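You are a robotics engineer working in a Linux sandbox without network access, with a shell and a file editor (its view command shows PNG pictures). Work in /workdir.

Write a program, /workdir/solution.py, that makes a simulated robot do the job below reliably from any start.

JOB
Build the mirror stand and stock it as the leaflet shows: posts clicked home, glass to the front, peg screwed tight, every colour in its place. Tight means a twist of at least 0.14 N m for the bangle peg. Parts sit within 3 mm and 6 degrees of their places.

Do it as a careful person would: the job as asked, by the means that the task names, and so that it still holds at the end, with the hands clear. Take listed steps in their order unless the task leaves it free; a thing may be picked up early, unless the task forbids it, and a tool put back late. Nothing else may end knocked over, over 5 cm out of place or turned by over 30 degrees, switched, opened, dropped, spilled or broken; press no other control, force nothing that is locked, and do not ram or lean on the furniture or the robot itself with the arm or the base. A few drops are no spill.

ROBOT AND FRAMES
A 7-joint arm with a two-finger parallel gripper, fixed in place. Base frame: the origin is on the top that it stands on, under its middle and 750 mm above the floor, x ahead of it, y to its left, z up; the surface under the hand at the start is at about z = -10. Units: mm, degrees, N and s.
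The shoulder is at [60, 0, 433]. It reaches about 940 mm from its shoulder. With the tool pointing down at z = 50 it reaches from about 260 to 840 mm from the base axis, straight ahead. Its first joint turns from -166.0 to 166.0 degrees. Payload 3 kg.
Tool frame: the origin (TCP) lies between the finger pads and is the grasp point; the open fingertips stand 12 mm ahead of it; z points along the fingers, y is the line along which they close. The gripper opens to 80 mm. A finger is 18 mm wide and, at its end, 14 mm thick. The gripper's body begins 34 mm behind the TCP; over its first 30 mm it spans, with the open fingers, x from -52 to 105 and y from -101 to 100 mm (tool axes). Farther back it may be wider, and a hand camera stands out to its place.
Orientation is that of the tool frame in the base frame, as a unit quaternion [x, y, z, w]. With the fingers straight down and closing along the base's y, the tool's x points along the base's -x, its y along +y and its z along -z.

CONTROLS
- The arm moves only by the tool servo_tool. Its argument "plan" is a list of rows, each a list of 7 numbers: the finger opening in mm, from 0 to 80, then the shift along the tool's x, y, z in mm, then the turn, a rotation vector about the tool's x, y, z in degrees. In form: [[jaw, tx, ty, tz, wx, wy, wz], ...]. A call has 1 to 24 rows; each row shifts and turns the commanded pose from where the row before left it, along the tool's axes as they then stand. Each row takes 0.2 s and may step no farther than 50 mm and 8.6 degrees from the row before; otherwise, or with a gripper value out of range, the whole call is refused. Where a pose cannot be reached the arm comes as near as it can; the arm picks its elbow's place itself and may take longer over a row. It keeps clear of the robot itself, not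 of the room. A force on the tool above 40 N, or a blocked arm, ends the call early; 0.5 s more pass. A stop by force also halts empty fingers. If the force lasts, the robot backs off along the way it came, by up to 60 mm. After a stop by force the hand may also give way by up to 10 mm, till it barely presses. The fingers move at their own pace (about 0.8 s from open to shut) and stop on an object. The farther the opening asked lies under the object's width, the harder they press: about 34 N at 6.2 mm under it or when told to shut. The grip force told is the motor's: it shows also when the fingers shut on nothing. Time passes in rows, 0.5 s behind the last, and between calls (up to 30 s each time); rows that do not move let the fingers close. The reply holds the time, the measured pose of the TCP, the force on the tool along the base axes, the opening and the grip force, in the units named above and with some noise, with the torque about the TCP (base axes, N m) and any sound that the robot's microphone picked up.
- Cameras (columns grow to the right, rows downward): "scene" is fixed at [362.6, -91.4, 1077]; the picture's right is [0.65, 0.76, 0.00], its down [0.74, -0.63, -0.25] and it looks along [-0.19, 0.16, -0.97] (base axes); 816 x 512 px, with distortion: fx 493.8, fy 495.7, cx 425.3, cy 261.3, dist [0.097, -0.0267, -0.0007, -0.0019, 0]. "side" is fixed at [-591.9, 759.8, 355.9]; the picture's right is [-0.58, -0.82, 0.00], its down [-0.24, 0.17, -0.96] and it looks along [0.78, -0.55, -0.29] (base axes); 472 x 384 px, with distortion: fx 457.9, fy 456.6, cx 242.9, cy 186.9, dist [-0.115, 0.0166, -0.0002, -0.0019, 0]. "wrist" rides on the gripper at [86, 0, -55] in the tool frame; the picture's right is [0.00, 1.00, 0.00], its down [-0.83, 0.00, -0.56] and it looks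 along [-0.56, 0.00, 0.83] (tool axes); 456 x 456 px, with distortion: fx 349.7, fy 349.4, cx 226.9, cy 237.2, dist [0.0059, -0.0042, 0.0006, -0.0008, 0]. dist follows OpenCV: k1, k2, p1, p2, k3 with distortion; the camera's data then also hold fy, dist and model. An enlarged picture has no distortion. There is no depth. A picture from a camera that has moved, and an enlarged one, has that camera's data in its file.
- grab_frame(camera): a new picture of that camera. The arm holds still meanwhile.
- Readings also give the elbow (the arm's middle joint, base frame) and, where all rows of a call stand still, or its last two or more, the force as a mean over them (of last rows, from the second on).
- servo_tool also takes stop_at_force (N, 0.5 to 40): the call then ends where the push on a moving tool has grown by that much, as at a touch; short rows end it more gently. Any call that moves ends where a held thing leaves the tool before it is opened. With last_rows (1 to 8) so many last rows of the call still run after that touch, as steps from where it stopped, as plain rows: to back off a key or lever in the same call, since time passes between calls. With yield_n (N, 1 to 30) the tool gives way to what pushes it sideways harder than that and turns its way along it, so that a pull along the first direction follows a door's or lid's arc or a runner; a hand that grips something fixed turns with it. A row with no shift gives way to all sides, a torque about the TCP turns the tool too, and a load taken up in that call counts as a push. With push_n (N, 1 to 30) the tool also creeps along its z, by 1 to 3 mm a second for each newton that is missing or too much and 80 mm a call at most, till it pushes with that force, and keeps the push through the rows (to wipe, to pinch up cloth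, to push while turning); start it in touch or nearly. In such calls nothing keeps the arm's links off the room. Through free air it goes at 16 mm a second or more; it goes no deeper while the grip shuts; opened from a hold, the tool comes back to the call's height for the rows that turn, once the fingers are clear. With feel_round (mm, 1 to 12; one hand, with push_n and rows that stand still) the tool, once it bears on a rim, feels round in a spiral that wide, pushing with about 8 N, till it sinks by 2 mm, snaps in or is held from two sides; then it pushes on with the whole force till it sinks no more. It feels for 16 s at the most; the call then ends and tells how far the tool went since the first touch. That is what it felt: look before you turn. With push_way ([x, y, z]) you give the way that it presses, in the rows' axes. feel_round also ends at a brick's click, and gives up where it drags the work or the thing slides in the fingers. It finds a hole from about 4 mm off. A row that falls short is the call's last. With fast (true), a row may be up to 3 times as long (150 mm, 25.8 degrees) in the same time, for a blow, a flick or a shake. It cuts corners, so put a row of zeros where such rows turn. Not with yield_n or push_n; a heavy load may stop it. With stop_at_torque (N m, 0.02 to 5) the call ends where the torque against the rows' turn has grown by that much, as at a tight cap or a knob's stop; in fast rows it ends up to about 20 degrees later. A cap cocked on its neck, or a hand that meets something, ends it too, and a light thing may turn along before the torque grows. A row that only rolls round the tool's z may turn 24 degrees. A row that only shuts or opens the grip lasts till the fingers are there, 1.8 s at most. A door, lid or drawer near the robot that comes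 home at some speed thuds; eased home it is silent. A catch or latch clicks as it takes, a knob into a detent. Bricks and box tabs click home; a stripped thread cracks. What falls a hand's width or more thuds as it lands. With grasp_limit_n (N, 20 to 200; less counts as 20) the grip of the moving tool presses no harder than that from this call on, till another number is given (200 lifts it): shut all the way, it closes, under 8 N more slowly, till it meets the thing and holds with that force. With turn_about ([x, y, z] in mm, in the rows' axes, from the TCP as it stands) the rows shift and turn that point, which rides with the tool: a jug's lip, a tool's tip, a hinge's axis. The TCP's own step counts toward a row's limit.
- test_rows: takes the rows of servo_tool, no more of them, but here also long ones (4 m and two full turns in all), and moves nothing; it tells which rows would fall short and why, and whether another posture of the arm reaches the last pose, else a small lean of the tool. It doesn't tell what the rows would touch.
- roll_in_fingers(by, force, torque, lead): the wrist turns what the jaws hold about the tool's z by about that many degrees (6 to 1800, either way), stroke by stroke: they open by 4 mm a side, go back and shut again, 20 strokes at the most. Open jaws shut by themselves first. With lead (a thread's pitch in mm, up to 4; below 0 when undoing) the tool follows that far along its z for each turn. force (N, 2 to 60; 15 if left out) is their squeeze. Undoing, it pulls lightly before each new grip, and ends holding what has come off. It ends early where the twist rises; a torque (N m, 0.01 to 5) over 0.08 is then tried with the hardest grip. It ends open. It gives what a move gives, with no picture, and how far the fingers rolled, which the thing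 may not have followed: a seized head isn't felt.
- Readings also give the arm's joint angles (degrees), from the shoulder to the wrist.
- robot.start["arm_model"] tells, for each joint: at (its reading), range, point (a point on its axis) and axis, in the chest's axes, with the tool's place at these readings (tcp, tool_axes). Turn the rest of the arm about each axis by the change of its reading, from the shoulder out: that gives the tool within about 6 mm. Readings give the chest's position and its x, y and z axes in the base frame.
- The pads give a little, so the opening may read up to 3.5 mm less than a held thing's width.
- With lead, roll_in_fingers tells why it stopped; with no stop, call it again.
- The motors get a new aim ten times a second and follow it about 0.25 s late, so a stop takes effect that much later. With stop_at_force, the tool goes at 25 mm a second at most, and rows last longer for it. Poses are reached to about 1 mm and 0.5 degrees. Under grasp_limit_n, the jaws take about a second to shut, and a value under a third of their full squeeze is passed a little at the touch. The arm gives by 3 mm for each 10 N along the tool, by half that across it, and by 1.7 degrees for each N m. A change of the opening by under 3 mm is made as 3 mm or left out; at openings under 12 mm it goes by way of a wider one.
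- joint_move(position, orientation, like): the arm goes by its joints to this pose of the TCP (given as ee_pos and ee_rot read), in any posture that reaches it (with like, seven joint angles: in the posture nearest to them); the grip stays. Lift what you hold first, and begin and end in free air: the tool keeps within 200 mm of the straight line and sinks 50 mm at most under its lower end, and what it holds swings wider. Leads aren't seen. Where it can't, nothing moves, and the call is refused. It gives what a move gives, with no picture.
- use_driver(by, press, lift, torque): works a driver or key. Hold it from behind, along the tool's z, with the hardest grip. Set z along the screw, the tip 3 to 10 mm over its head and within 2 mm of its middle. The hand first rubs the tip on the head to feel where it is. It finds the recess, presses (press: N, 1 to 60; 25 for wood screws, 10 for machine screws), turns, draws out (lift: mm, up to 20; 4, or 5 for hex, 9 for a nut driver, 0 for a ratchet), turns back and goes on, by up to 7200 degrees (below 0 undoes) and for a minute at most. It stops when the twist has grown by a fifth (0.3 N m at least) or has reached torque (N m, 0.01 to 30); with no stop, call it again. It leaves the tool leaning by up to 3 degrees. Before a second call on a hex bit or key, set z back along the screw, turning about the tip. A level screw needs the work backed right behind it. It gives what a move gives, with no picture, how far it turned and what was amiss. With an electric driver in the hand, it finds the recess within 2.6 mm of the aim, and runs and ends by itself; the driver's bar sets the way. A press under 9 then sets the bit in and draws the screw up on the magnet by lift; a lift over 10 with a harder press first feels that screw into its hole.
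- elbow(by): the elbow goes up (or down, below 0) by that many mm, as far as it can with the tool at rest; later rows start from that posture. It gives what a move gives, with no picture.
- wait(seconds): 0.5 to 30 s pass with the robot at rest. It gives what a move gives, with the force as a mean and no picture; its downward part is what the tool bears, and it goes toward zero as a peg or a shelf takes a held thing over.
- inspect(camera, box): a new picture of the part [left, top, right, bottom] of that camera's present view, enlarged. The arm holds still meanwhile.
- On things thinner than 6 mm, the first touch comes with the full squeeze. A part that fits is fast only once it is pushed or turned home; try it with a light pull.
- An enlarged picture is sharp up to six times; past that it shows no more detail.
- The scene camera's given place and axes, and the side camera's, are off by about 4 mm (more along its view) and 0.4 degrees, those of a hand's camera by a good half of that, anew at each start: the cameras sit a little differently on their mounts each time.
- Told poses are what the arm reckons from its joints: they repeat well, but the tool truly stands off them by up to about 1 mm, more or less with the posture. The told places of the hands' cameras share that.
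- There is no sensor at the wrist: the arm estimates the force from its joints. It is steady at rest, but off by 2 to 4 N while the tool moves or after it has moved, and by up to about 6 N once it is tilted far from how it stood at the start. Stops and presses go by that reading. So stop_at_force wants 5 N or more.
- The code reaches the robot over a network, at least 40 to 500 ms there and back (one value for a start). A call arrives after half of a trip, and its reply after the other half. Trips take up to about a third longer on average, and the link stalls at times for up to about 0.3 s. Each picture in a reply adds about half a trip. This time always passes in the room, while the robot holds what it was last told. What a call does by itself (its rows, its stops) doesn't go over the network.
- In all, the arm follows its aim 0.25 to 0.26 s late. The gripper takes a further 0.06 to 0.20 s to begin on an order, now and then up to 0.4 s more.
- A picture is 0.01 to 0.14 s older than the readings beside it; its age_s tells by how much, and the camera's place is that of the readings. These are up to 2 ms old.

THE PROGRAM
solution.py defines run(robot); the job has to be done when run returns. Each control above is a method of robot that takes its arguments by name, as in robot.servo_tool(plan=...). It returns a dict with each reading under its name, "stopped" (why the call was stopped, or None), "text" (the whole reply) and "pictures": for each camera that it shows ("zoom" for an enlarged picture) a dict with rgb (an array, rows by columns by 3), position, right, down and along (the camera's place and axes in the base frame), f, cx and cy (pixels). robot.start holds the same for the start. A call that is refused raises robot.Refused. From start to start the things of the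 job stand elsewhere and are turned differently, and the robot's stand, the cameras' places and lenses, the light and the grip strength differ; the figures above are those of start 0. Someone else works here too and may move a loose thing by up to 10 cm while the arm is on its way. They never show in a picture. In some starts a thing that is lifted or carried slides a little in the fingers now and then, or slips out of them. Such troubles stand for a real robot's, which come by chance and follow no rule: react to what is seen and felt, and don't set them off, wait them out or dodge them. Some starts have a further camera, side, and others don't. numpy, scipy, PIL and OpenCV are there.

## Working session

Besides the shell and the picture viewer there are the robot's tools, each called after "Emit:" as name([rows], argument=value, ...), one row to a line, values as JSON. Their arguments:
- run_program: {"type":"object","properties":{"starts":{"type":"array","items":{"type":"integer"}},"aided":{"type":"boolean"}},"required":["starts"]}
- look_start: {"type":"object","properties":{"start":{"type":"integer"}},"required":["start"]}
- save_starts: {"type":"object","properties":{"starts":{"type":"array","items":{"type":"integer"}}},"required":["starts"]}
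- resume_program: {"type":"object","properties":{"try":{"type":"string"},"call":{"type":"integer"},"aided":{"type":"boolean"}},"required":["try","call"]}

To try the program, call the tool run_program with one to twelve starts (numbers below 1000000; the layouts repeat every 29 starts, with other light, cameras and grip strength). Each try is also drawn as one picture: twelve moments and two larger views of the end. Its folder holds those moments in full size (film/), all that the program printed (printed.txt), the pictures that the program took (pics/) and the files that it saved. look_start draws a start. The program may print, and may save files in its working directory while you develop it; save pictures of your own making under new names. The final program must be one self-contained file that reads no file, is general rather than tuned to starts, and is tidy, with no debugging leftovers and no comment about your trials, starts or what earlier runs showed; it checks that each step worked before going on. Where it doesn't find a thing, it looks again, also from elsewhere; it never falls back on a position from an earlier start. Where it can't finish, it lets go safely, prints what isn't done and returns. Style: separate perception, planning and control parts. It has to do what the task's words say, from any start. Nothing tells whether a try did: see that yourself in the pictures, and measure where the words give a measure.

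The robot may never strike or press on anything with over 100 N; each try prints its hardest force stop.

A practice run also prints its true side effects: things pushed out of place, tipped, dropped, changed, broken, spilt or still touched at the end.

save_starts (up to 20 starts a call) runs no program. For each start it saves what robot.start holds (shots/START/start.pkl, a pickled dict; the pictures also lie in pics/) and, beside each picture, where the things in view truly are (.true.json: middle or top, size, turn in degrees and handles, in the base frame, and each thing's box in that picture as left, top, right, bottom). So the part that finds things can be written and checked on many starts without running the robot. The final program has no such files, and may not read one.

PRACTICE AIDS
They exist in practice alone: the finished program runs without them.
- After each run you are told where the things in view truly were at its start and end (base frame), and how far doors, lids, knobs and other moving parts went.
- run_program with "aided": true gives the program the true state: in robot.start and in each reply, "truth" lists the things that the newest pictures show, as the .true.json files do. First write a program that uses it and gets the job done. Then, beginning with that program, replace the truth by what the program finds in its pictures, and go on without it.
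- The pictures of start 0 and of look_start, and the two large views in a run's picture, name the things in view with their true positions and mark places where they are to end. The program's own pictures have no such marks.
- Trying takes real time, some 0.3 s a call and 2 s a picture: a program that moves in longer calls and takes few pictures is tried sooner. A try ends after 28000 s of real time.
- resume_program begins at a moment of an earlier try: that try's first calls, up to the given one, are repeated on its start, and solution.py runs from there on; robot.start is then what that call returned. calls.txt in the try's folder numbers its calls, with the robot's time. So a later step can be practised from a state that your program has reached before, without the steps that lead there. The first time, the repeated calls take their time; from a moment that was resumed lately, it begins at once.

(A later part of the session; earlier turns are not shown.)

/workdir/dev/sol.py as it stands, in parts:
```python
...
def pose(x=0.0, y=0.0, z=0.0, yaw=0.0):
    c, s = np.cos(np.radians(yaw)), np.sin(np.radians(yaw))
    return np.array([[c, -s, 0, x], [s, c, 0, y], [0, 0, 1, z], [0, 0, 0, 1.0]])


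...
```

Emit:
run_program(starts=[0,12,13,20,35,36], aided=true)

```text
start 0: the program ran to its end; ended at 678 s after 314 calls; force stops 1, the hardest at 137 N; side effects: none; picture: runs/030_start0/film.png
truly, at the start (base frame, mm): mirror middle [65.0, 486.0, 58.0], turned -62.0 degrees; top rail middle [-98.0, 400.0, 10.0], turned -62.0 degrees; bangle middle [523.0, -55.0, 4.0], turned -51.0 degrees; lipstick rack middle [325.0, -93.0, 10.0], turned -51.0 degrees; brush holder middle [227.0, -199.0, 13.0], turned 37.0 degrees; red lipstick middle [441.0, -16.0, 32.0], turned -85.0 degrees; pink lipstick middle [436.0, 123.0, 26.0], turned 117.0 degrees; orange lipstick middle [354.0, 2.0, 32.0], turned 160.0 degrees; purple lipstick middle [384.0, -65.0, 32.0], turned -104.0 degrees; teal nail polish middle [392.0, 19.0, 29.0], turned -51.0 degrees; yellow nail polish middle [431.0, -129.0, 29.0], turned 7.0 degrees; black powder brush middle [442.0, 60.0, 58.0], turned -51.0 degrees; white blusher brush middle [477.0, 18.0, 58.0], turned -51.0 degrees; grooved post middle [-52.0, 492.0, 70.0], turned -62.0 degrees; grooved post middle [-23.0, 440.0, 70.0], turned -62.0 degrees; bangle peg middle [9.0, 378.0, 22.0], turned 118.0 degrees
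truly, at the end (base frame, mm): mirror middle [270.0, 235.0, 74.0], turned -51.0 degrees; top rail middle [270.0, 235.0, 143.0], turned -51.0 degrees; bangle middle [523.0, -55.0, 4.0], turned -51.0 degrees; lipstick rack middle [325.0, -93.0, 10.0], turned -51.0 degrees; brush holder middle [126.0, 292.0, 23.0], turned 129.0 degrees; red lipstick middle [441.0, -16.0, 32.0], turned -85.0 degrees; pink lipstick middle [436.0, 123.0, 26.0], turned 117.0 degrees; orange lipstick middle [354.0, 2.0, 32.0], turned 160.0 degrees; purple lipstick middle [384.0, -65.0, 32.0], turned -104.0 degrees; teal nail polish middle [392.0, 19.0, 29.0], turned -51.0 degrees; yellow nail polish middle [431.0, -129.0, 29.0], turned 7.0 degrees; black powder brush middle [442.0, 60.0, 58.0], turned -51.0 degrees; white blusher brush middle [477.0, 18.0, 58.0], turned -51.0 degrees; grooved post middle [215.0, 303.0, 74.0], turned -51.0 degrees; grooved post middle [326.0, 167.0, 74.0], turned 129.0 degrees; bangle peg middle [287.0, 88.0, 38.0], turned 44.0 degrees
                                                                                                                                                                                                                                                                                                                                                                                                                                                                                                                                                                                                                                                                                                                                                                                                                                                                                                                                                                                                                                                                                                                                                                                                                                                                                                                                                                                       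                                                                                                                                                                                                                                                                                                                                                                                                                                                                                                                                                                                                                                                                                                                                                                                                                                                                                                                                                                                                                                                                                                                                             
open: ['lipstick rack', 'red lipstick', 'pink lipstick'] 673 s

start 12: the program ran to its end; ended at 639 s after 364 calls; force stops 1, the hardest at 40 N; side effects: none; picture: runs/030_start12/film.png
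truly, at the start (base frame, mm): mirror middle [550.0, 66.0, 66.0], turned -125.0 degrees; top rail middle [398.0, 172.0, 18.0], turned -125.0 degrees; bangle middle [89.0, -472.0, 12.0], turned 56.0 degrees; lipstick rack middle [-1.0, -297.0, 18.0], turned -130.0 degrees; brush holder middle [-55.0, -396.0, 27.0], turned -130.0 degrees; red lipstick middle [27.0, -360.0, 40.0], turned -130.0 degrees; pink lipstick middle [85.0, -291.0, 40.0], turned -130.0 degrees; orange lipstick middle [114.0, -544.0, 34.0], turned 43.0 degrees; purple lipstick middle [56.0, -326.0, 40.0], turned -130.0 degrees; teal nail polish middle [-3.0, -456.0, 37.0], turned -138.0 degrees; yellow nail polish middle [58.0, -391.0, 37.0], turned 53.0 degrees; black powder brush middle [213.0, -451.0, 10.0], turned -23.0 degrees; white blusher brush middle [136.0, -425.0, 66.0], turned -130.0 degrees; grooved post middle [502.0, 173.0, 79.0], turned -125.0 degrees; grooved post middle [468.0, 123.0, 79.0], turned -125.0 degrees; bangle peg middle [405.0, 61.0, 24.0], turned -57.0 degrees
truly, at the end (base frame, mm): mirror middle [313.0, -189.0, 82.0], turned -130.0 degrees; top rail middle [313.0, -190.0, 152.0], turned -130.0 degrees; bangle middle [89.0, -472.0, 12.0], turned 56.0 degrees; lipstick rack middle [264.0, -107.0, 22.0], turned 50.0 degrees; brush holder middle [-55.0, -396.0, 27.0], turned -130.0 degrees; red lipstick middle [27.0, -360.0, 40.0], turned -130.0 degrees; pink lipstick middle [85.0, -291.0, 40.0], turned -130.0 degrees; orange lipstick middle [114.0, -544.0, 34.0], turned 43.0 degrees; purple lipstick middle [56.0, -326.0, 40.0], turned -130.0 degrees; teal nail polish middle [-3.0, -456.0, 37.0], turned -138.0 degrees; yellow nail polish middle [58.0, -391.0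, 37.0], turned 53.0 degrees; black powder brush middle [213.0, -451.0, 10.0], turned -23.0 degrees; white blusher brush middle [136.0, -425.0, 66.0], turned -130.0 degrees; grooved post middle [370.0, -122.0, 83.0], turned -130.0 degrees; grooved post middle [256.0, -257.0, 83.0], turned 50.0 degrees; bangle peg middle [171.0, -234.0, 47.0], turned 9.0 degrees
                                                                                                                                                                                                                                                                                                                                                                                                                                                                                                                                                                                                                                                                                                                                                                                                                                                                                                                                                                                                                                                                                                                                                                                                                                                                                                                                                                                                                                                                                                                                                                                                                                                                                                                                                                                                                                                                                                                                                                                                                                                                                                                    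                                                                                                                                                                                                                                                                                                                                                                                                                 
open: ['brush holder', 'red lipstick', 'pink lipstick'] 681 s

start 13: the program ran to its end; ended at 1713 s after 874 calls; force stops 1, the hardest at 71 N; side effects: none; picture: runs/030_start13/film.png
truly, at the start (base frame, mm): mirror middle [366.0, 102.0, 66.0], turned -85.0 degrees; top rail middle [182.0, 87.0, 18.0], turned -85.0 degrees; bangle middle [350.0, -603.0, 12.0], turned -91.0 degrees; lipstick rack middle [35.0, -411.0, 12.0], turned 51.0 degrees; brush holder middle [61.0, -608.0, 20.0], turned -145.0 degrees; red lipstick middle [236.0, -535.0, 40.0], turned -91.0 degrees; pink lipstick middle [239.0, -445.0, 40.0], turned -91.0 degrees; orange lipstick middle [262.0, -594.0, 40.0], turned 54.0 degrees; purple lipstick middle [238.0, -490.0, 40.0], turned -91.0 degrees; teal nail polish middle [298.0, -462.0, 37.0], turned -91.0 degrees; yellow nail polish middle [297.0, -522.0, 37.0], turned -91.0 degrees; black powder brush middle [363.0, -464.0, 65.0], turned -91.0 degrees; white blusher brush middle [362.0, -519.0, 65.0], turned -91.0 degrees; grooved post middle [262.0, 154.0, 78.0], turned -85.0 degrees; grooved post middle [267.0, 94.0, 78.0], turned -85.0 degrees; bangle peg middle [272.0, 24.0, 30.0], turned 95.0 degrees
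truly, at the end (base frame, mm): mirror middle [354.0, -224.0, 82.0], turned -92.0 degrees; top rail middle [354.0, -224.0, 151.0], turned 88.0 degrees; bangle middle [272.0, -347.0, 28.0], turned 102.0 degrees; lipstick rack middle [265.0, -190.0, 22.0], turned -91.0 degrees; brush holder middle [281.0, -87.0, 30.0], turned 89.0 degrees; red lipstick middle [267.0, -140.0, 48.0], turned -2.0 degrees; pink lipstick middle [266.0, -173.0, 48.0], turned -1.0 degrees; orange lipstick middle [265.0, -207.0, 48.0], turned -1.0 degrees; purple lipstick middle [264.0, -239.0, 48.0], turned -91.0 degrees; teal nail polish middle [251.0, -283.0, 41.0], turned -16.0 degrees; yellow nail polish middle [298.0, -284.0, 41.0], turned -138.0 degrees; black powder brush middle [438.0, -34.0, 10.0], turned -164.0 degrees; white blusher brush middle [261.0, -87.0, 73.0], turned 179.0 degrees; grooved post middle [357.0, -136.0, 82.0], turned -92.0 degrees; grooved post middle [352.0, -312.0, 82.0], turned -92.0 degrees; bangle peg middle [271.0, -347.0, 46.0], turned 157.0 degrees
                                                                                                                                                                                                                                                                                                                                                                                                                                                                                                                                                                                                                                                                                                                                                                                                                                                                                                                                                                                                                                                                                                                                                                                                                                                                                                                                                                     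                                                                                                                                                                                                                                                                                                                                                                                                                                                                                                                                                                                                                                                                                                                                                                                                                                                                                                                                                                                                                                                                                                                                                                                          
open: ['black powder brush'] 1641 s

start 20: the program ran to its end; ended at 886 s after 513 calls; force stops 4, the hardest at 88 N; side effects: none; picture: runs/030_start20/film.png
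truly, at the start (base frame, mm): mirror middle [78.0, 432.0, 65.0], turned -45.0 degrees; top rail middle [-52.0, 300.0, 17.0], turned -45.0 degrees; bangle middle [595.0, -76.0, 11.0], turned -44.0 degrees; lipstick rack middle [404.0, -137.0, 17.0], turned -44.0 degrees; brush holder middle [498.0, -198.0, 26.0], turned -44.0 degrees; red lipstick middle [387.0, -59.0, 39.0], turned -88.0 degrees; pink lipstick middle [555.0, -155.0, 39.0], turned -173.0 degrees; orange lipstick middle [478.0, -274.0, 33.0], turned 148.0 degrees; purple lipstick middle [543.0, -112.0, 39.0], turned -72.0 degrees; teal nail polish middle [456.0, -18.0, 36.0], turned -44.0 degrees; yellow nail polish middle [499.0, -60.0, 36.0], turned -44.0 degrees; black powder brush middle [497.0, 95.0, 8.0], turned -111.0 degrees; white blusher brush middle [541.0, -10.0, 65.0], turned -44.0 degrees; grooved post middle [-35.0, 403.0, 77.0], turned -45.0 degrees; grooved post middle [8.0, 361.0, 77.0], turned -45.0 degrees; bangle peg middle [49.0, 296.0, 23.0], turned -18.0 degrees
truly, at the end (base frame, mm): mirror middle [252.0, 142.0, 81.0], turned -25.0 degrees; top rail middle [284.0, 105.0, 25.0], turned 152.0 degrees; bangle middle [595.0, -76.0, 11.0], turned -44.0 degrees; lipstick rack middle [185.0, 75.0, 21.0], turned 155.0 degrees; brush holder middle [308.0, -184.0, 20.0], turned -43.0 degrees; red lipstick middle [387.0, -59.0, 39.0], turned -88.0 degrees; pink lipstick middle [556.0, -155.0, 39.0], turned -173.0 degrees; orange lipstick middle [478.0, -274.0, 33.0], turned 148.0 degrees; purple lipstick middle [543.0, -112.0, 39.0], turned -72.0 degrees; teal nail polish middle [456.0, -18.0, 36.0], turned -44.0 degrees; yellow nail polish middle [499.0, -60.0, 36.0], turned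 -44.0 degrees; black powder brush middle [497.0, 95.0, 8.0], turned -111.0 degrees; white blusher brush middle [541.0, -10.0, 65.0], turned -44.0 degrees; grooved post middle [172.0, 180.0, 81.0], turned -25.0 degrees; grooved post middle [332.0, 106.0, 81.0], turned -25.0 degrees; bangle peg middle [332.0, 17.0, 45.0], turned 12.0 degrees
                                                                                                                                                                                                                                                                                                                                                                                                                                                                                                                                                                                                                                                                                                                                                                                                                                                                                                                                                                                                                                                                                                                                                                                                                                                                                                                                                                                                                                                                                                                                                                                                                                                                                                                                                                                                                                                                                                                                                                                                                                                                                                                                         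                                                                                                                                                                                                                                                                                                                                                                                            
open: ['brush holder', 'red lipstick', 'pink lipstick'] 910 s

start 35: the program ran to its end; ended at 282 s after 145 calls; force stops 1, the hardest at 40 N; side effects: none; picture: runs/030_start35/film.png
truly, at the start (base frame, mm): mirror middle [364.0, 380.0, 67.0], turned -91.0 degrees; top rail middle [95.0, 250.0, 5.0], turned -13.0 degrees; bangle middle [384.0, -314.0, 13.0], turned -92.0 degrees; lipstick rack middle [211.0, -211.0, 19.0], turned -92.0 degrees; brush holder middle [229.0, -322.0, 28.0], turned -92.0 degrees; red lipstick middle [272.0, -244.0, 41.0], turned -92.0 degrees; pink lipstick middle [276.0, -154.0, 41.0], turned -92.0 degrees; orange lipstick middle [298.0, -321.0, 41.0], turned -145.0 degrees; purple lipstick middle [274.0, -199.0, 41.0], turned -92.0 degrees; teal nail polish middle [335.0, -172.0, 38.0], turned -92.0 degrees; yellow nail polish middle [313.0, -224.0, 38.0], turned 83.0 degrees; black powder brush middle [539.0, -293.0, 11.0], turned -47.0 degrees; white blusher brush middle [398.0, -229.0, 67.0], turned -92.0 degrees; grooved post middle [265.0, 441.0, 79.0], turned -91.0 degrees; grooved post middle [264.0, 381.0, 79.0], turned -91.0 degrees; bangle peg middle [263.0, 311.0, 31.0], turned 89.0 degrees
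truly, at the end (base frame, mm): mirror middle [365.0, 76.0, 83.0], turned -87.0 degrees; top rail middle [95.0, 250.0, 5.0], turned -13.0 degrees; bangle middle [384.0, -314.0, 13.0], turned -92.0 degrees; lipstick rack middle [211.0, -211.0, 19.0], turned -92.0 degrees; brush holder middle [229.0, -322.0, 28.0], turned -92.0 degrees; red lipstick middle [272.0, -244.0, 41.0], turned -92.0 degrees; pink lipstick middle [276.0, -154.0, 41.0], turned -92.0 degrees; orange lipstick middle [298.0, -321.0, 41.0], turned -145.0 degrees; purple lipstick middle [274.0, -199.0, 41.0], turned -92.0 degrees; teal nail polish middle [335.0, -172.0, 38.0], turned -92.0 degrees; yellow nail polish middle [313.0, -224.0, 38.0], turned 83.0 degrees; black powder brush middle [539.0, -293.0, 11.0], turned -47.0 degrees; white blusher brush middle [398.0, -229.0, 67.0], turned -92.0 degrees; grooved post middle [360.0, 164.0, 84.0], turned -87.0 degrees; grooved post middle [369.0, -12.0, 84.0], turned 92.0 degrees; bangle peg middle [263.0, 311.0, 31.0], turned 89.0 degrees
                                                                                                                                                                                                                                                                                                                                                                                                                                                                                                                                                                                                                                                                                                                                                                                                                                                                                                                                                                                                                                                                                                                                                                                                                                                                                                                                                                          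                                                                                                                                                                                                                                                                                                                                                                                                                                                                                                                                                                                                                                                                                                                                                                                                                                                                                                                                                                                                                                                                                                                                                                  
open: ['top rail', 'bangle peg', 'brush holder'] 314 s

start 36: the program ran to its end; ended at 1513 s after 850 calls; force stops 1, the hardest at 77 N; side effects: none; picture: runs/030_start36/film.png
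truly, at the start (base frame, mm): mirror middle [73.0, 483.0, 59.0], turned -45.0 degrees; top rail middle [-56.0, 211.0, 4.0], turned 43.0 degrees; bangle middle [585.0, -60.0, 5.0], turned -52.0 degrees; lipstick rack middle [390.0, -80.0, 11.0], turned 137.0 degrees; brush holder middle [471.0, -167.0, 20.0], turned -52.0 degrees; red lipstick middle [454.0, -79.0, 33.0], turned -52.0 degrees; pink lipstick middle [399.0, -8.0, 33.0], turned -52.0 degrees; orange lipstick middle [476.0, 147.0, 27.0], turned -119.0 degrees; purple lipstick middle [426.0, -44.0, 33.0], turned -52.0 degrees; teal nail polish middle [533.0, -114.0, 30.0], turned -100.0 degrees; yellow nail polish middle [512.0, -22.0, 30.0], turned -111.0 degrees; black powder brush middle [634.0, 143.0, 3.0], turned 167.0 degrees; white blusher brush middle [540.0, 13.0, 59.0], turned -52.0 degrees; grooved post middle [-40.0, 454.0, 72.0], turned -45.0 degrees; grooved post middle [2.0, 412.0, 72.0], turned -45.0 degrees; bangle peg middle [52.0, 363.0, 23.0], turned 135.0 degrees
truly, at the end (base frame, mm): mirror middle [293.0, 242.0, 75.0], turned -46.0 degrees; top rail middle [293.0, 241.0, 145.0], turned -46.0 degrees; bangle middle [322.0, 96.0, 21.0], turned -84.0 degrees; lipstick rack middle [206.0, 202.0, 15.0], turned -47.0 degrees; brush holder middle [144.0, 286.0, 24.0], turned 134.0 degrees; red lipstick middle [171.0, 238.0, 41.0], turned 44.0 degrees; pink lipstick middle [194.0, 215.0, 41.0], turned -137.0 degrees; orange lipstick middle [217.0, 190.0, 41.0], turned -137.0 degrees; purple lipstick middle [240.0, 166.0, 41.0], turned -47.0 degrees; teal nail polish middle [262.0, 126.0, 34.0], turned -176.0 degrees; yellow nail polish middle [296.0, 158.0, 34.0], turned -119.0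 degrees; black powder brush middle [634.0, 143.0, 3.0], turned 167.0 degrees; white blusher brush middle [568.0, 8.0, 73.0], turned -40.0 degrees; grooved post middle [233.0, 305.0, 76.0], turned -47.0 degrees; grooved post middle [354.0, 178.0, 76.0], turned -46.0 degrees; bangle peg middle [322.0, 96.0, 40.0], turned 146.0 degrees
                                                                                                                                                                                                                                                                                                                                                                                                                                                                                                                                                                                                                                                                                                                                                                                                                                                                                                                                                                                                                                                                                                                                                                                                                                                                                                                                                                                                                                                                                                                                                                                                                                                                                                                                                                                                                                                                                                                                                                                                                                                                                                                                                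                                                                                                                                                                                                                                                                                                                                                                                        
open: ['black powder brush', 'white blusher brush'] 1700 s
```

```bash
cd /workdir; cat > dev/ev.sh <<'EOF'
r=$1; shift
for s in "$@"; do echo "--- $s"; sed 's/  */ /g' /workdir/runs/${r}_start$s/printed.txt | grep -E "Setback|Stopping|TRUE|placed .* False|ENDED|CRASH|Error|refused|again|moved|slid|home|<" | grep -v "snap\|torque grew" | sed 's/(the readings.*//; s/; the commanded pose.*//' | cut -c1-${W:-150}; done
EOF
bash dev/ev.sh 030 0 12 13 20 35 36
```

```text
--- 0
[57] < servo_tool {} stopped in row 12: the force on the tool passed its limit at 137 N 
[57] slid [11.61 9.31 1.46] [28.81 23.21 0. ] [0.5 0. 0.6]
[71] board again 0.84 [-11.55 -9.25 0. ] 0.01
[182] < servo_tool {} stopped in row 4: the held thing left the tool
Setback: the arm was stopped on its way
[202] TRUE SLIDE bangle peg [-0.83 0.13 24.5 ]
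[203] TRUE SLIDE bangle peg [ 0.38 -0.96 6.7 ]
[203] < joint_move {} the held thing left the tool
Setback: the arm was stopped on its way
Setback: there is no way to move the lipstick rack
ENDED 
--- 12
[59] < servo_tool {} stopped in row 6: the force on the tool passed its limit at 40 N 
[59] slid [ 0.14 -0.06 1.16] [ 28.38 -23.75 0. ] [0.6 0. 0.2]
[71] board again 0.89 [-0.16 -0.16 -0. ] -0.02
[89] TRUE MOVE bangle peg [405.0, 61.0, 24.0] [409.0, 63.0, 24.0] 90 tcp [468.6, 124.1, 129.8]
Setback: the bangle peg has shifted
Setback: the fingers did not get hold of the lipstick rack
Setback: there is no way to move the brush holder
ENDED 
--- 13
[49] < test_rows {'would fall short': 'row 24 (row 24: joint 4 at its end (1 is at the shoulder); short by 24.0 mm and 0.0 degrees; another posture of
[139] == slide [272.5 94.04 3.86] [11.29 64.01 0. ]
[145] TRUE MOVE top rail [182.0, 87.0, 18.0] [192.0, 142.0, 18.0] 0 tcp [324.8, 151.3, 17.3]
[145] TRUE MOVE bangle peg [272.0, 24.0, 30.0] [283.0, 79.0, 30.0] 0 tcp [324.8, 151.3, 17.3]
[146] TRUE MOVE top rail [192.0, 142.0, 18.0] [193.0, 148.0, 18.0] 0 tcp [326.1, 157.9, 17.2]
[146] TRUE MOVE bangle peg [283.0, 79.0, 30.0] [284.0, 86.0, 30.0] 0 tcp [326.1, 157.9, 17.2]
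[146] slid [11.85 62.24 0.17] [11.29 64.01 0. ] [-0.8 -7.9 17.8]
Setback: the fingers did not get hold of the lipstick rack
[600] TRUE SLIDE black powder brush [ 0.9 -2.83 -0.17]
[606] TRUE SLIDE black powder brush [ 6.27 -1.86 -1.23]
Setback: the black powder brush is not in its place
[641] refused [ -3.99 9.91 -65.25 144.25 -125.62 -15.47 -182.75] [ -25.5 2.5 -41.2 138.9 -83.8 11.5 -182.8]
[646] refused [ 47.63 30.65 -88.68 167.8 -108.48 -32.5 -197.93] [ 40.4 16.4 -82. 162.8 -131.4 -21.8 -176.3]
[661] == slide [284.35 156.28 3.86] [-22.98 19.28 0. ]
[669] < servo_tool {} stopped in row 3: the force on the tool passed its limit at 71 N 
[669] slid [0.38 1.38 0.46] [-22.98 19.28 0. ] [0.8 0.8 3.5]
[681] == slide [284.73 157.66 3.86] [-22.98 19.28 0. ]
[688] slid [-21.06 18.3 0.18] [-22.98 19.28 0. ] [ 4.6 -3.2 13.6]
[700] tray moved 0.78 11.53 0.25
[700] == slide [453.51 -65.23 4.75] [-12.58 129.39 0. ]
[710] slid [-12.23 126.82 -29.58] [-12.58 129.39 0. ] [-0.1 -2.3 6. ]
[732] == slide [271.21 167.24 3.86] [-15. 25.98 0. ]
[738] slid [-14.31 23.57 0.42] [-15. 25.98 0. ] [ 4.9 -2.3 14. ]
[751] tray moved 0.79 9.89 0.45
[751] == slide [452.85 -67.13 2.43] [-16.68 128.93 0. ]
[758] < servo_tool {'heard': 'thud'} 
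[760] slid [-17.36 127.14 -32. ] [-16.68 128.93 0. ] [ 0.2 -0.8 3.4]
[783] == slide [451. -71.73 3.18] [-12.95 129.35 0. ]
[790] TRUE MOVE black powder brush [444.0, -9.0, 9.0] [433.0, -24.0, 10.0] 85 tcp [434.1, 96.6, 34.6]
[792] slid [-12.4 128.28 -28.28] [-12.95 129.35 0. ] [-0.3 -0.2 2.4]
[815] == slide [430.03 -85.97 1.53] [ 5.41 84.83 0. ]
[821] TRUE MOVE black powder brush [434.0, -24.0, 9.0] [434.0, -31.0, 10.0] 85 tcp [441.0, 82.4, 29.8]
[822] slid [ 5.91 84.68 -18.64] [ 5.41 84.83 0. ] [-0.3 1.5 3.6]
[843] == slide [430.1 -93.32 1.97] [ 6.4 84.76 0. ]
[849] TRUE MOVE black powder brush [434.0, -31.0, 9.0] [438.0, -34.0, 10.0] 85 tcp [443.1, 74.9, 30.0]
[850] slid [ 6.33 84.14 -20.05] [ 6.4 84.76 0. ] [0.8 1.4 2. ]
Setback: there is no way to move the black powder brush
ENDED 
--- 20
[61] TRUE MOVE bangle peg [49.0, 296.0, 23.0] [51.0, 300.0, 23.0] 90 tcp [6.6, 361.3, 128.8]
[124] placed mirror False 6.55 0.65
[130] pressed home 1.04
Setback: the bangle peg has shifted
[168] TRUE MOVE bangle peg [51.0, 300.0, 23.0] [56.0, 385.0, 23.0] 90 tcp [55.2, 309.4, 41.0]
Setback: the fingers did not get hold of the bangle peg
[184] tray moved 0.63 5.57 2.14
Setback: the fingers did not get hold of the lipstick rack
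[299] tray moved 0.64 5.83 2.11
[354] TRUE MOVE mirror [318.0, 184.0, 81.0] [256.0, 145.0, 81.0] 0 tcp [176.3, 234.6, 87.9]
[354] TRUE MOVE top rail [317.0, 184.0, 150.0] [256.0, 144.0, 150.0] 0 tcp [176.3, 234.6, 87.9]
[354] TRUE MOVE lipstick rack [231.0, 142.0, 21.0] [187.0, 79.0, 21.0] 0 tcp [176.3, 234.6, 87.9]
[354] TRUE MOVE bangle peg [351.0, 40.0, 45.0] [333.0, 18.0, 45.0] 0 tcp [176.3, 234.6, 87.9]
Setback: the arm does not reach there
[356] TRUE SLIDE brush holder [-15.41 0.46 -10.06]
[356] TRUE MOVE top rail [256.0, 144.0, 150.0] [251.0, 134.0, 150.0] 10 tcp [485.8, -213.9, 186.6]
Setback: the brush holder cannot be put there as it is held
[390] refused [ 33.74 -23.77 -29.21 131.51 90.16 -21.31 -182.39] [ -2.9 -41.5 -32.8 174.8 107.2 -7.9 -197.1]
[392] refused [ 47.49 1.5 -9.26 143.77 42.13 -10.45 -171.37] [ 39.6 -17.9 -24.2 118.9 86.5 -23.7 -178.2]
[397] TRUE MOVE mirror [257.0, 145.0, 81.0] [252.0, 142.0, 81.0] 0 tcp [177.1, 231.1, 87.8]
[397] TRUE MOVE top rail [251.0, 134.0, 150.0] [267.0, 89.0, 57.0] 166 tcp [177.1, 231.1, 87.8]
[397] TRUE MOVE lipstick rack [187.0, 79.0, 21.0] [185.0, 74.0, 21.0] 0 tcp [177.1, 231.1, 87.8]
Setback: the arm does not reach there
[399] TRUE SLIDE brush holder [ 17.95 -0.61 -10.98]
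[399] TRUE MOVE top rail [267.0, 89.0, 57.0] [284.0, 105.0, 25.0] 0 tcp [468.1, 12.7, 384.6]
[407] TRUE SLIDE brush holder [-4.58 0.18 3.07]
[409] < servo_tool {} stopped in row 1: the force on the tool passed its limit at 88 N 
[418] < servo_tool {} stopped in row 3: the force on the tool passed its limit at 46 N 
[426] < servo_tool {} stopped in row 3: the force on the tool passed its limit at 43 N 
[434] < servo_tool {} stopped in row 3: the force on the tool passed its limit at 42 N 
[474] refused [ 12.4 -2.78 -18.75 146.48 3.64 -10.68 60.86] [ -1.5 8.3 -11.2 167.8 17.3 3.8 103.4]
Setback: the arm does not reach there
[483] TRUE SLIDE brush holder [2.59 1.09 0.65]
ENDED 
--- 35
[55] < servo_tool {} stopped in row 6: the force on the tool passed its limit at 40 N 
[55] slid [ 0.03 -0.82 0.98] [36.95 1.85 0. ] [-1.4 1.6 0.8]
[67] board again 0.9 [-0.05 0.97 -0. ] 0.0
[117] TRUE SLIDE grooved post [ 1.58 0.01 -6.61]
Setback: there is no way to move the top rail
ENDED 
--- 36
[55] < servo_tool {} stopped in row 9: the force on the tool passed its limit at 77 N 
[55] slid [1.8 4.87 1.45] [26.65 25.67 0. ] [-1.7 -1.7 0.8]
[68] board again 0.85 [-1.74 -4.97 0. ] -0.01
[180] == slide [ 5.98 416.27 -2.28] [ 5.21 29.54 0. ]
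[186] TRUE MOVE top rail [-56.0, 211.0, 4.0] [-59.0, 215.0, 3.0] 3 tcp [44.3, 478.3, 9.8]
[186] TRUE MOVE bangle peg [52.0, 363.0, 23.0] [57.0, 380.0, 23.0] 0 tcp [44.3, 478.3, 9.8]
[186] slid [ 5.88 29.78 0.35] [ 5.21 29.54 0. ] [-3.2 -4.4 14.2]
[198] tray moved 0.81 13.46 0.37
[208] == slide [-57.82 215.76 -3.64] [-42.29 15.39 0. ]
[213] TRUE MOVE top rail [-59.0, 215.0, 3.0] [-58.0, 214.0, 7.0] 0 tcp [2.2, 273.3, 27.0]
[214] TRUE MOVE top rail [-58.0, 214.0, 7.0] [-41.0, 208.0, 17.0] 7 tcp [-38.4, 287.6, 26.5]
[214] slid [-40.94 14.93 -0.12] [-42.29 15.39 0. ] [ 2. -1.8 10.6]
[215] TRUE MOVE top rail [-41.0, 208.0, 17.0] [-41.0, 208.0, 3.0] 4 tcp [-39.7, 286.8, 32.2]
[230] < test_rows {'would fall short': "row 10, 11, 12, 13, 14, 15, 16, 17, 18, 19, 20, 21, 22, 23, 24 (row 10: the arm would meet the robot's body; s
[236] refused [ 61.92 -75.09 15.43 106.87 18.61 123.06 16.95] [ 64. -65.6 8. 98.4 7. 123.9 14.2]
[237] < servo_tool {'out of reach, approached as far as the arm can': "row 1 (row 1: the arm would meet the robot's body; short by 38.0 mm and 2.0 deg
[265] == slide [-40.55 208.56 -3.66] [-15. 25.98 0. ]
[271] TRUE MOVE top rail [-40.0, 207.0, 6.0] [-54.0, 219.0, 21.0] 10 tcp [-38.0, 317.0, 23.6]
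[271] slid [-15.65 24.52 -1.35] [-15. 25.98 0. ] [-0.7 -2.9 3.3]
[272] TRUE MOVE top rail [-54.0, 219.0, 21.0] [-55.0, 219.0, 4.0] 4 tcp [-37.8, 317.8, 30.7]
[299] == slide [-55.14 219.77 -3.57] [-28.19 -10.26 0. ]
[305] TRUE MOVE top rail [-55.0, 219.0, 7.0] [-64.0, 219.0, 7.0] 1 tcp [-32.0, 292.3, 27.5]
[305] < servo_tool {} stopped in row 10: the arm was blocked (hand on something outside)
[305] slid [-9.13 -3.33 1.36] [-28.19 -10.26 0. ] [-0.9 -0.6 1.8]
[306] TRUE MOVE top rail [-64.0, 219.0, 7.0] [-64.0, 220.0, 3.0] 3 tcp [-31.9, 292.0, 35.2]
[322] == slide [-63.89 220.42 -3.61] [-30. 0. 0.]
[328] TRUE MOVE top rail [-64.0, 220.0, 3.0] [-63.0, 219.0, 7.0] 0 tcp [-25.7, 294.5, 27.0]
[329] TRUE MOVE top rail [-63.0, 219.0, 7.0] [-73.0, 220.0, 6.0] 1 tcp [-43.3, 293.9, 27.2]
[329] < servo_tool {} stopped in row 13: the arm was blocked (hand on something outside)
[329] slid [-17.75 0.21 1.11] [-30. 0. 0.] [-1.2 -0.8 1.4]
[342] tray moved 0.83 5.06 0.99
[342] == slide [-78.14 222. -3.66] [-22.98 19.28 0. ]
[348] TRUE MOVE top rail [-74.0, 220.0, 3.0] [-74.0, 220.0, 8.0] 0 tcp [-45.7, 297.7, 27.0]
[349] TRUE MOVE top rail [-74.0, 220.0, 8.0] [-96.0, 231.0, 6.0] 14 tcp [-69.4, 314.7, 21.6]
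[349] TRUE MOVE bangle peg [51.0, 379.0, 23.0] [47.0, 381.0, 23.0] 0 tcp [-69.4, 314.7, 21.6]
[349] slid [-24.19 17.7 -4.41] [-22.98 19.28 0. ] [-0.6 -2.5 0. ]
[361] tray moved 0.76 4.01 0.82
[393] < joint_move {'heard': 'thud'} the held thing left the tool
Setback: the arm was stopped on its way
[485] TRUE SLIDE bangle peg [ 2.77 0.42 -0.52]
Setback: the fingers did not get hold of the lipstick rack
[594] TRUE SLIDE lipstick rack [-0.05 0.24 2.95]
[661] < servo_tool {'out of reach, approached as far as the arm can': 'row 6 (row 6: joint 4 at its end (1 is at the shoulder); short by 4.0 mm and 0.
[708] < servo_tool {'out of reach, approached as far as the arm can': "row 3 (row 3: the arm would meet the robot's body; short by 6.0 mm and 0.0 degr
[722] < servo_tool {'heard': 'thud'} stopped in row 3: the held thing left the tool
Setback: the arm was stopped on its way
[724] < servo_tool {} stopped in row 1: the held thing left the tool
Setback: the arm was stopped on its way
[849] TRUE SLIDE white blusher brush [49.85 1.75 10.51]
[849] < servo_tool {} stopped in row 1: the held thing left the tool
Setback: the arm was stopped on its way
ENDED 
```

```bash
cd /workdir; cat > dev/lg.sh <<'EOF'
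sed 's/  */ /g' /workdir/runs/${1}_start$2/printed.txt | awk -F'[][]' -v a=$3 -v b=$4 '{if($1=="" && $2!="")n=$2+0} n>=a && n<=b && NF>0' | grep -v "^ *$" | grep -v "${X:-MARK}" | sed 's/(the readings.*//; s/; the commanded pose.*//' | cut -c1-${W:-190}
EOF
for s in 12 13 20 36; do sed 's/  */ /g' runs/030_start$s/printed.txt | grep -B4 "hold of the" | cut -c1-150; done; bash dev/lg.sh 030 20 338 360; sed -n 347,356p runs/030_start20/calls.txt
```

```text
[318] MARK 602 s
[318] == lipstick rack 1.81 1.11 lean 0.0 [ 0. 0. 25.] h 2.0 [-101.49 39.05 -0.05 160. 0. -19.01 -61.64] [ 21.53 41.08 -23.69 154.22 129.04 19.87 -87.
[322] check lipstick rack 0.88 0.72 1.0 [ 0.57 -0.18 -0.17] [-0.15 -0.17 -0.04]
[325] at grasp True [ -0.62 -0.19 -15.26] [ 0.17 -0.09 -0.38]
Setback: the fingers did not get hold of the lipstick rack
[253] MARK 551 s
[253] == lipstick rack 0.38 1.02 lean 0.0 [ 0. 0. 25.] h 2.0 [-93.25 40.71 -0.07 143.24 0. -3.93 -54.68] [-42.88 38.62 0. 163.72 0. -22.35 -41.41]
[257] check lipstick rack 0.82 0.74 1.0 [-0.67 -0.03 -0.2 ] [-0.21 -0.2 0.1 ]
[260] at grasp True [ -0.82 -0.47 -15.39] [ 0.04 0.01 -0.21]
Setback: the fingers did not get hold of the lipstick rack
[166] check bangle peg 0.91 0.86 1.0 [-0.03 -0.18 0.16] [-0.01 -0.04 0.07]
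[168] TRUE MOVE bangle peg [51.0, 300.0, 23.0] [56.0, 385.0, 23.0] 90 tcp [55.2, 309.4, 41.0]
[169] at grasp False [-0.12 0.17 0.41] [ 0.1 -0.04 0.28]
[170] grip 0.0 52 23.0 [-1.63 1.33 -0.79]
Setback: the fingers did not get hold of the bangle peg
--
[279] MARK 556 s
[279] == lipstick rack 1.21 2.66 lean 0.0 [-33. 0. 25.] h 8.0 [-23.69 39.43 0.01 145.45 0. -4.89 -69.72] [ -18.02 40.02 23.87 155.06 -128.94 19.55 85.
[283] check lipstick rack 0.84 0.81 0.87 [ 0.24 0.74 -0.21] [ 0.15 -0.21 -0.08]
[286] at grasp True [ -1.39 -0.48 -15.24] [-0.02 0.29 -0.19]
Setback: the fingers did not get hold of the lipstick rack
[530] MARK 1251 s
[530] == lipstick rack 3.1 4.26 lean 0.0 [-63.65 0. 31. ] h 9.0 [-17.99 39.24 -0.15 146.41 0. -5.64 -64.77] [ 83.33 38.78 -21.03 152.81 126.09 16.15 -
[535] check lipstick rack 0.88 0.8 0.73 [0.86 0.24 0.04] [ 0.16 -0.08 0.02]
[538] at grasp True [-1.51 -0.02 -9.85] [-0.01 0.26 -0.26]
Setback: the fingers did not get hold of the lipstick rack
[339] check brush holder 0.89 0.19 1.0 [-0.27 0.31 -0.02] [-0.06 0.04 -0.09]
[342] at grasp False [ 0.08 -0.3 0.37] [ 0.19 -0.22 0.25]
[343] grip 35.3 36 29.0 [ 0.73 -0.14 -2.1 ]
[354] TRUE MOVE mirror [318.0, 184.0, 81.0] [256.0, 145.0, 81.0] 0 tcp [176.3, 234.6, 87.9]
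[354] TRUE MOVE top rail [317.0, 184.0, 150.0] [256.0, 144.0, 150.0] 0 tcp [176.3, 234.6, 87.9]
[354] TRUE MOVE lipstick rack [231.0, 142.0, 21.0] [187.0, 79.0, 21.0] 0 tcp [176.3, 234.6, 87.9]
[354] TRUE MOVE bangle peg [351.0, 40.0, 45.0] [333.0, 18.0, 45.0] 0 tcp [176.3, 234.6, 87.9]
[354] offset [ 8.47 11. 4.74] [ 0.52 -0.85 -0.8 ]
[354] by joints [ 51.08 21.73 9.1 168.02 0.16 4.1 13.91] [ 52.9 20.7 7.8 166.7 0.7 5.5 13.1]
Setback: the arm does not reach there
[356] TRUE SLIDE brush holder [-15.41 0.46 -10.06]
[356] TRUE MOVE top rail [256.0, 144.0, 150.0] [251.0, 134.0, 150.0] 10 tcp [485.8, -213.9, 186.6]
[356] offset [-12.68 -15.03 -6.14] [-0.33 0.61 0.84]
[357] offset [-13.47 -14.46 -2.92] [-0.42 0.44 0.99]
[358] held 0.47 [-5.28 -0.15 3.32] [ 0. -32.5 0.16]
347 634.8 s joint_move
348 636.8 s joint_move
349 638.8 s joint_move
350 639.9 s joint_move
351 641.5 s joint_move
352 643.5 s joint_move
353 644.8 s joint_move
354 646.8 s servo_tool
355 647.1 s test_rows
356 652.6 s servo_tool
```

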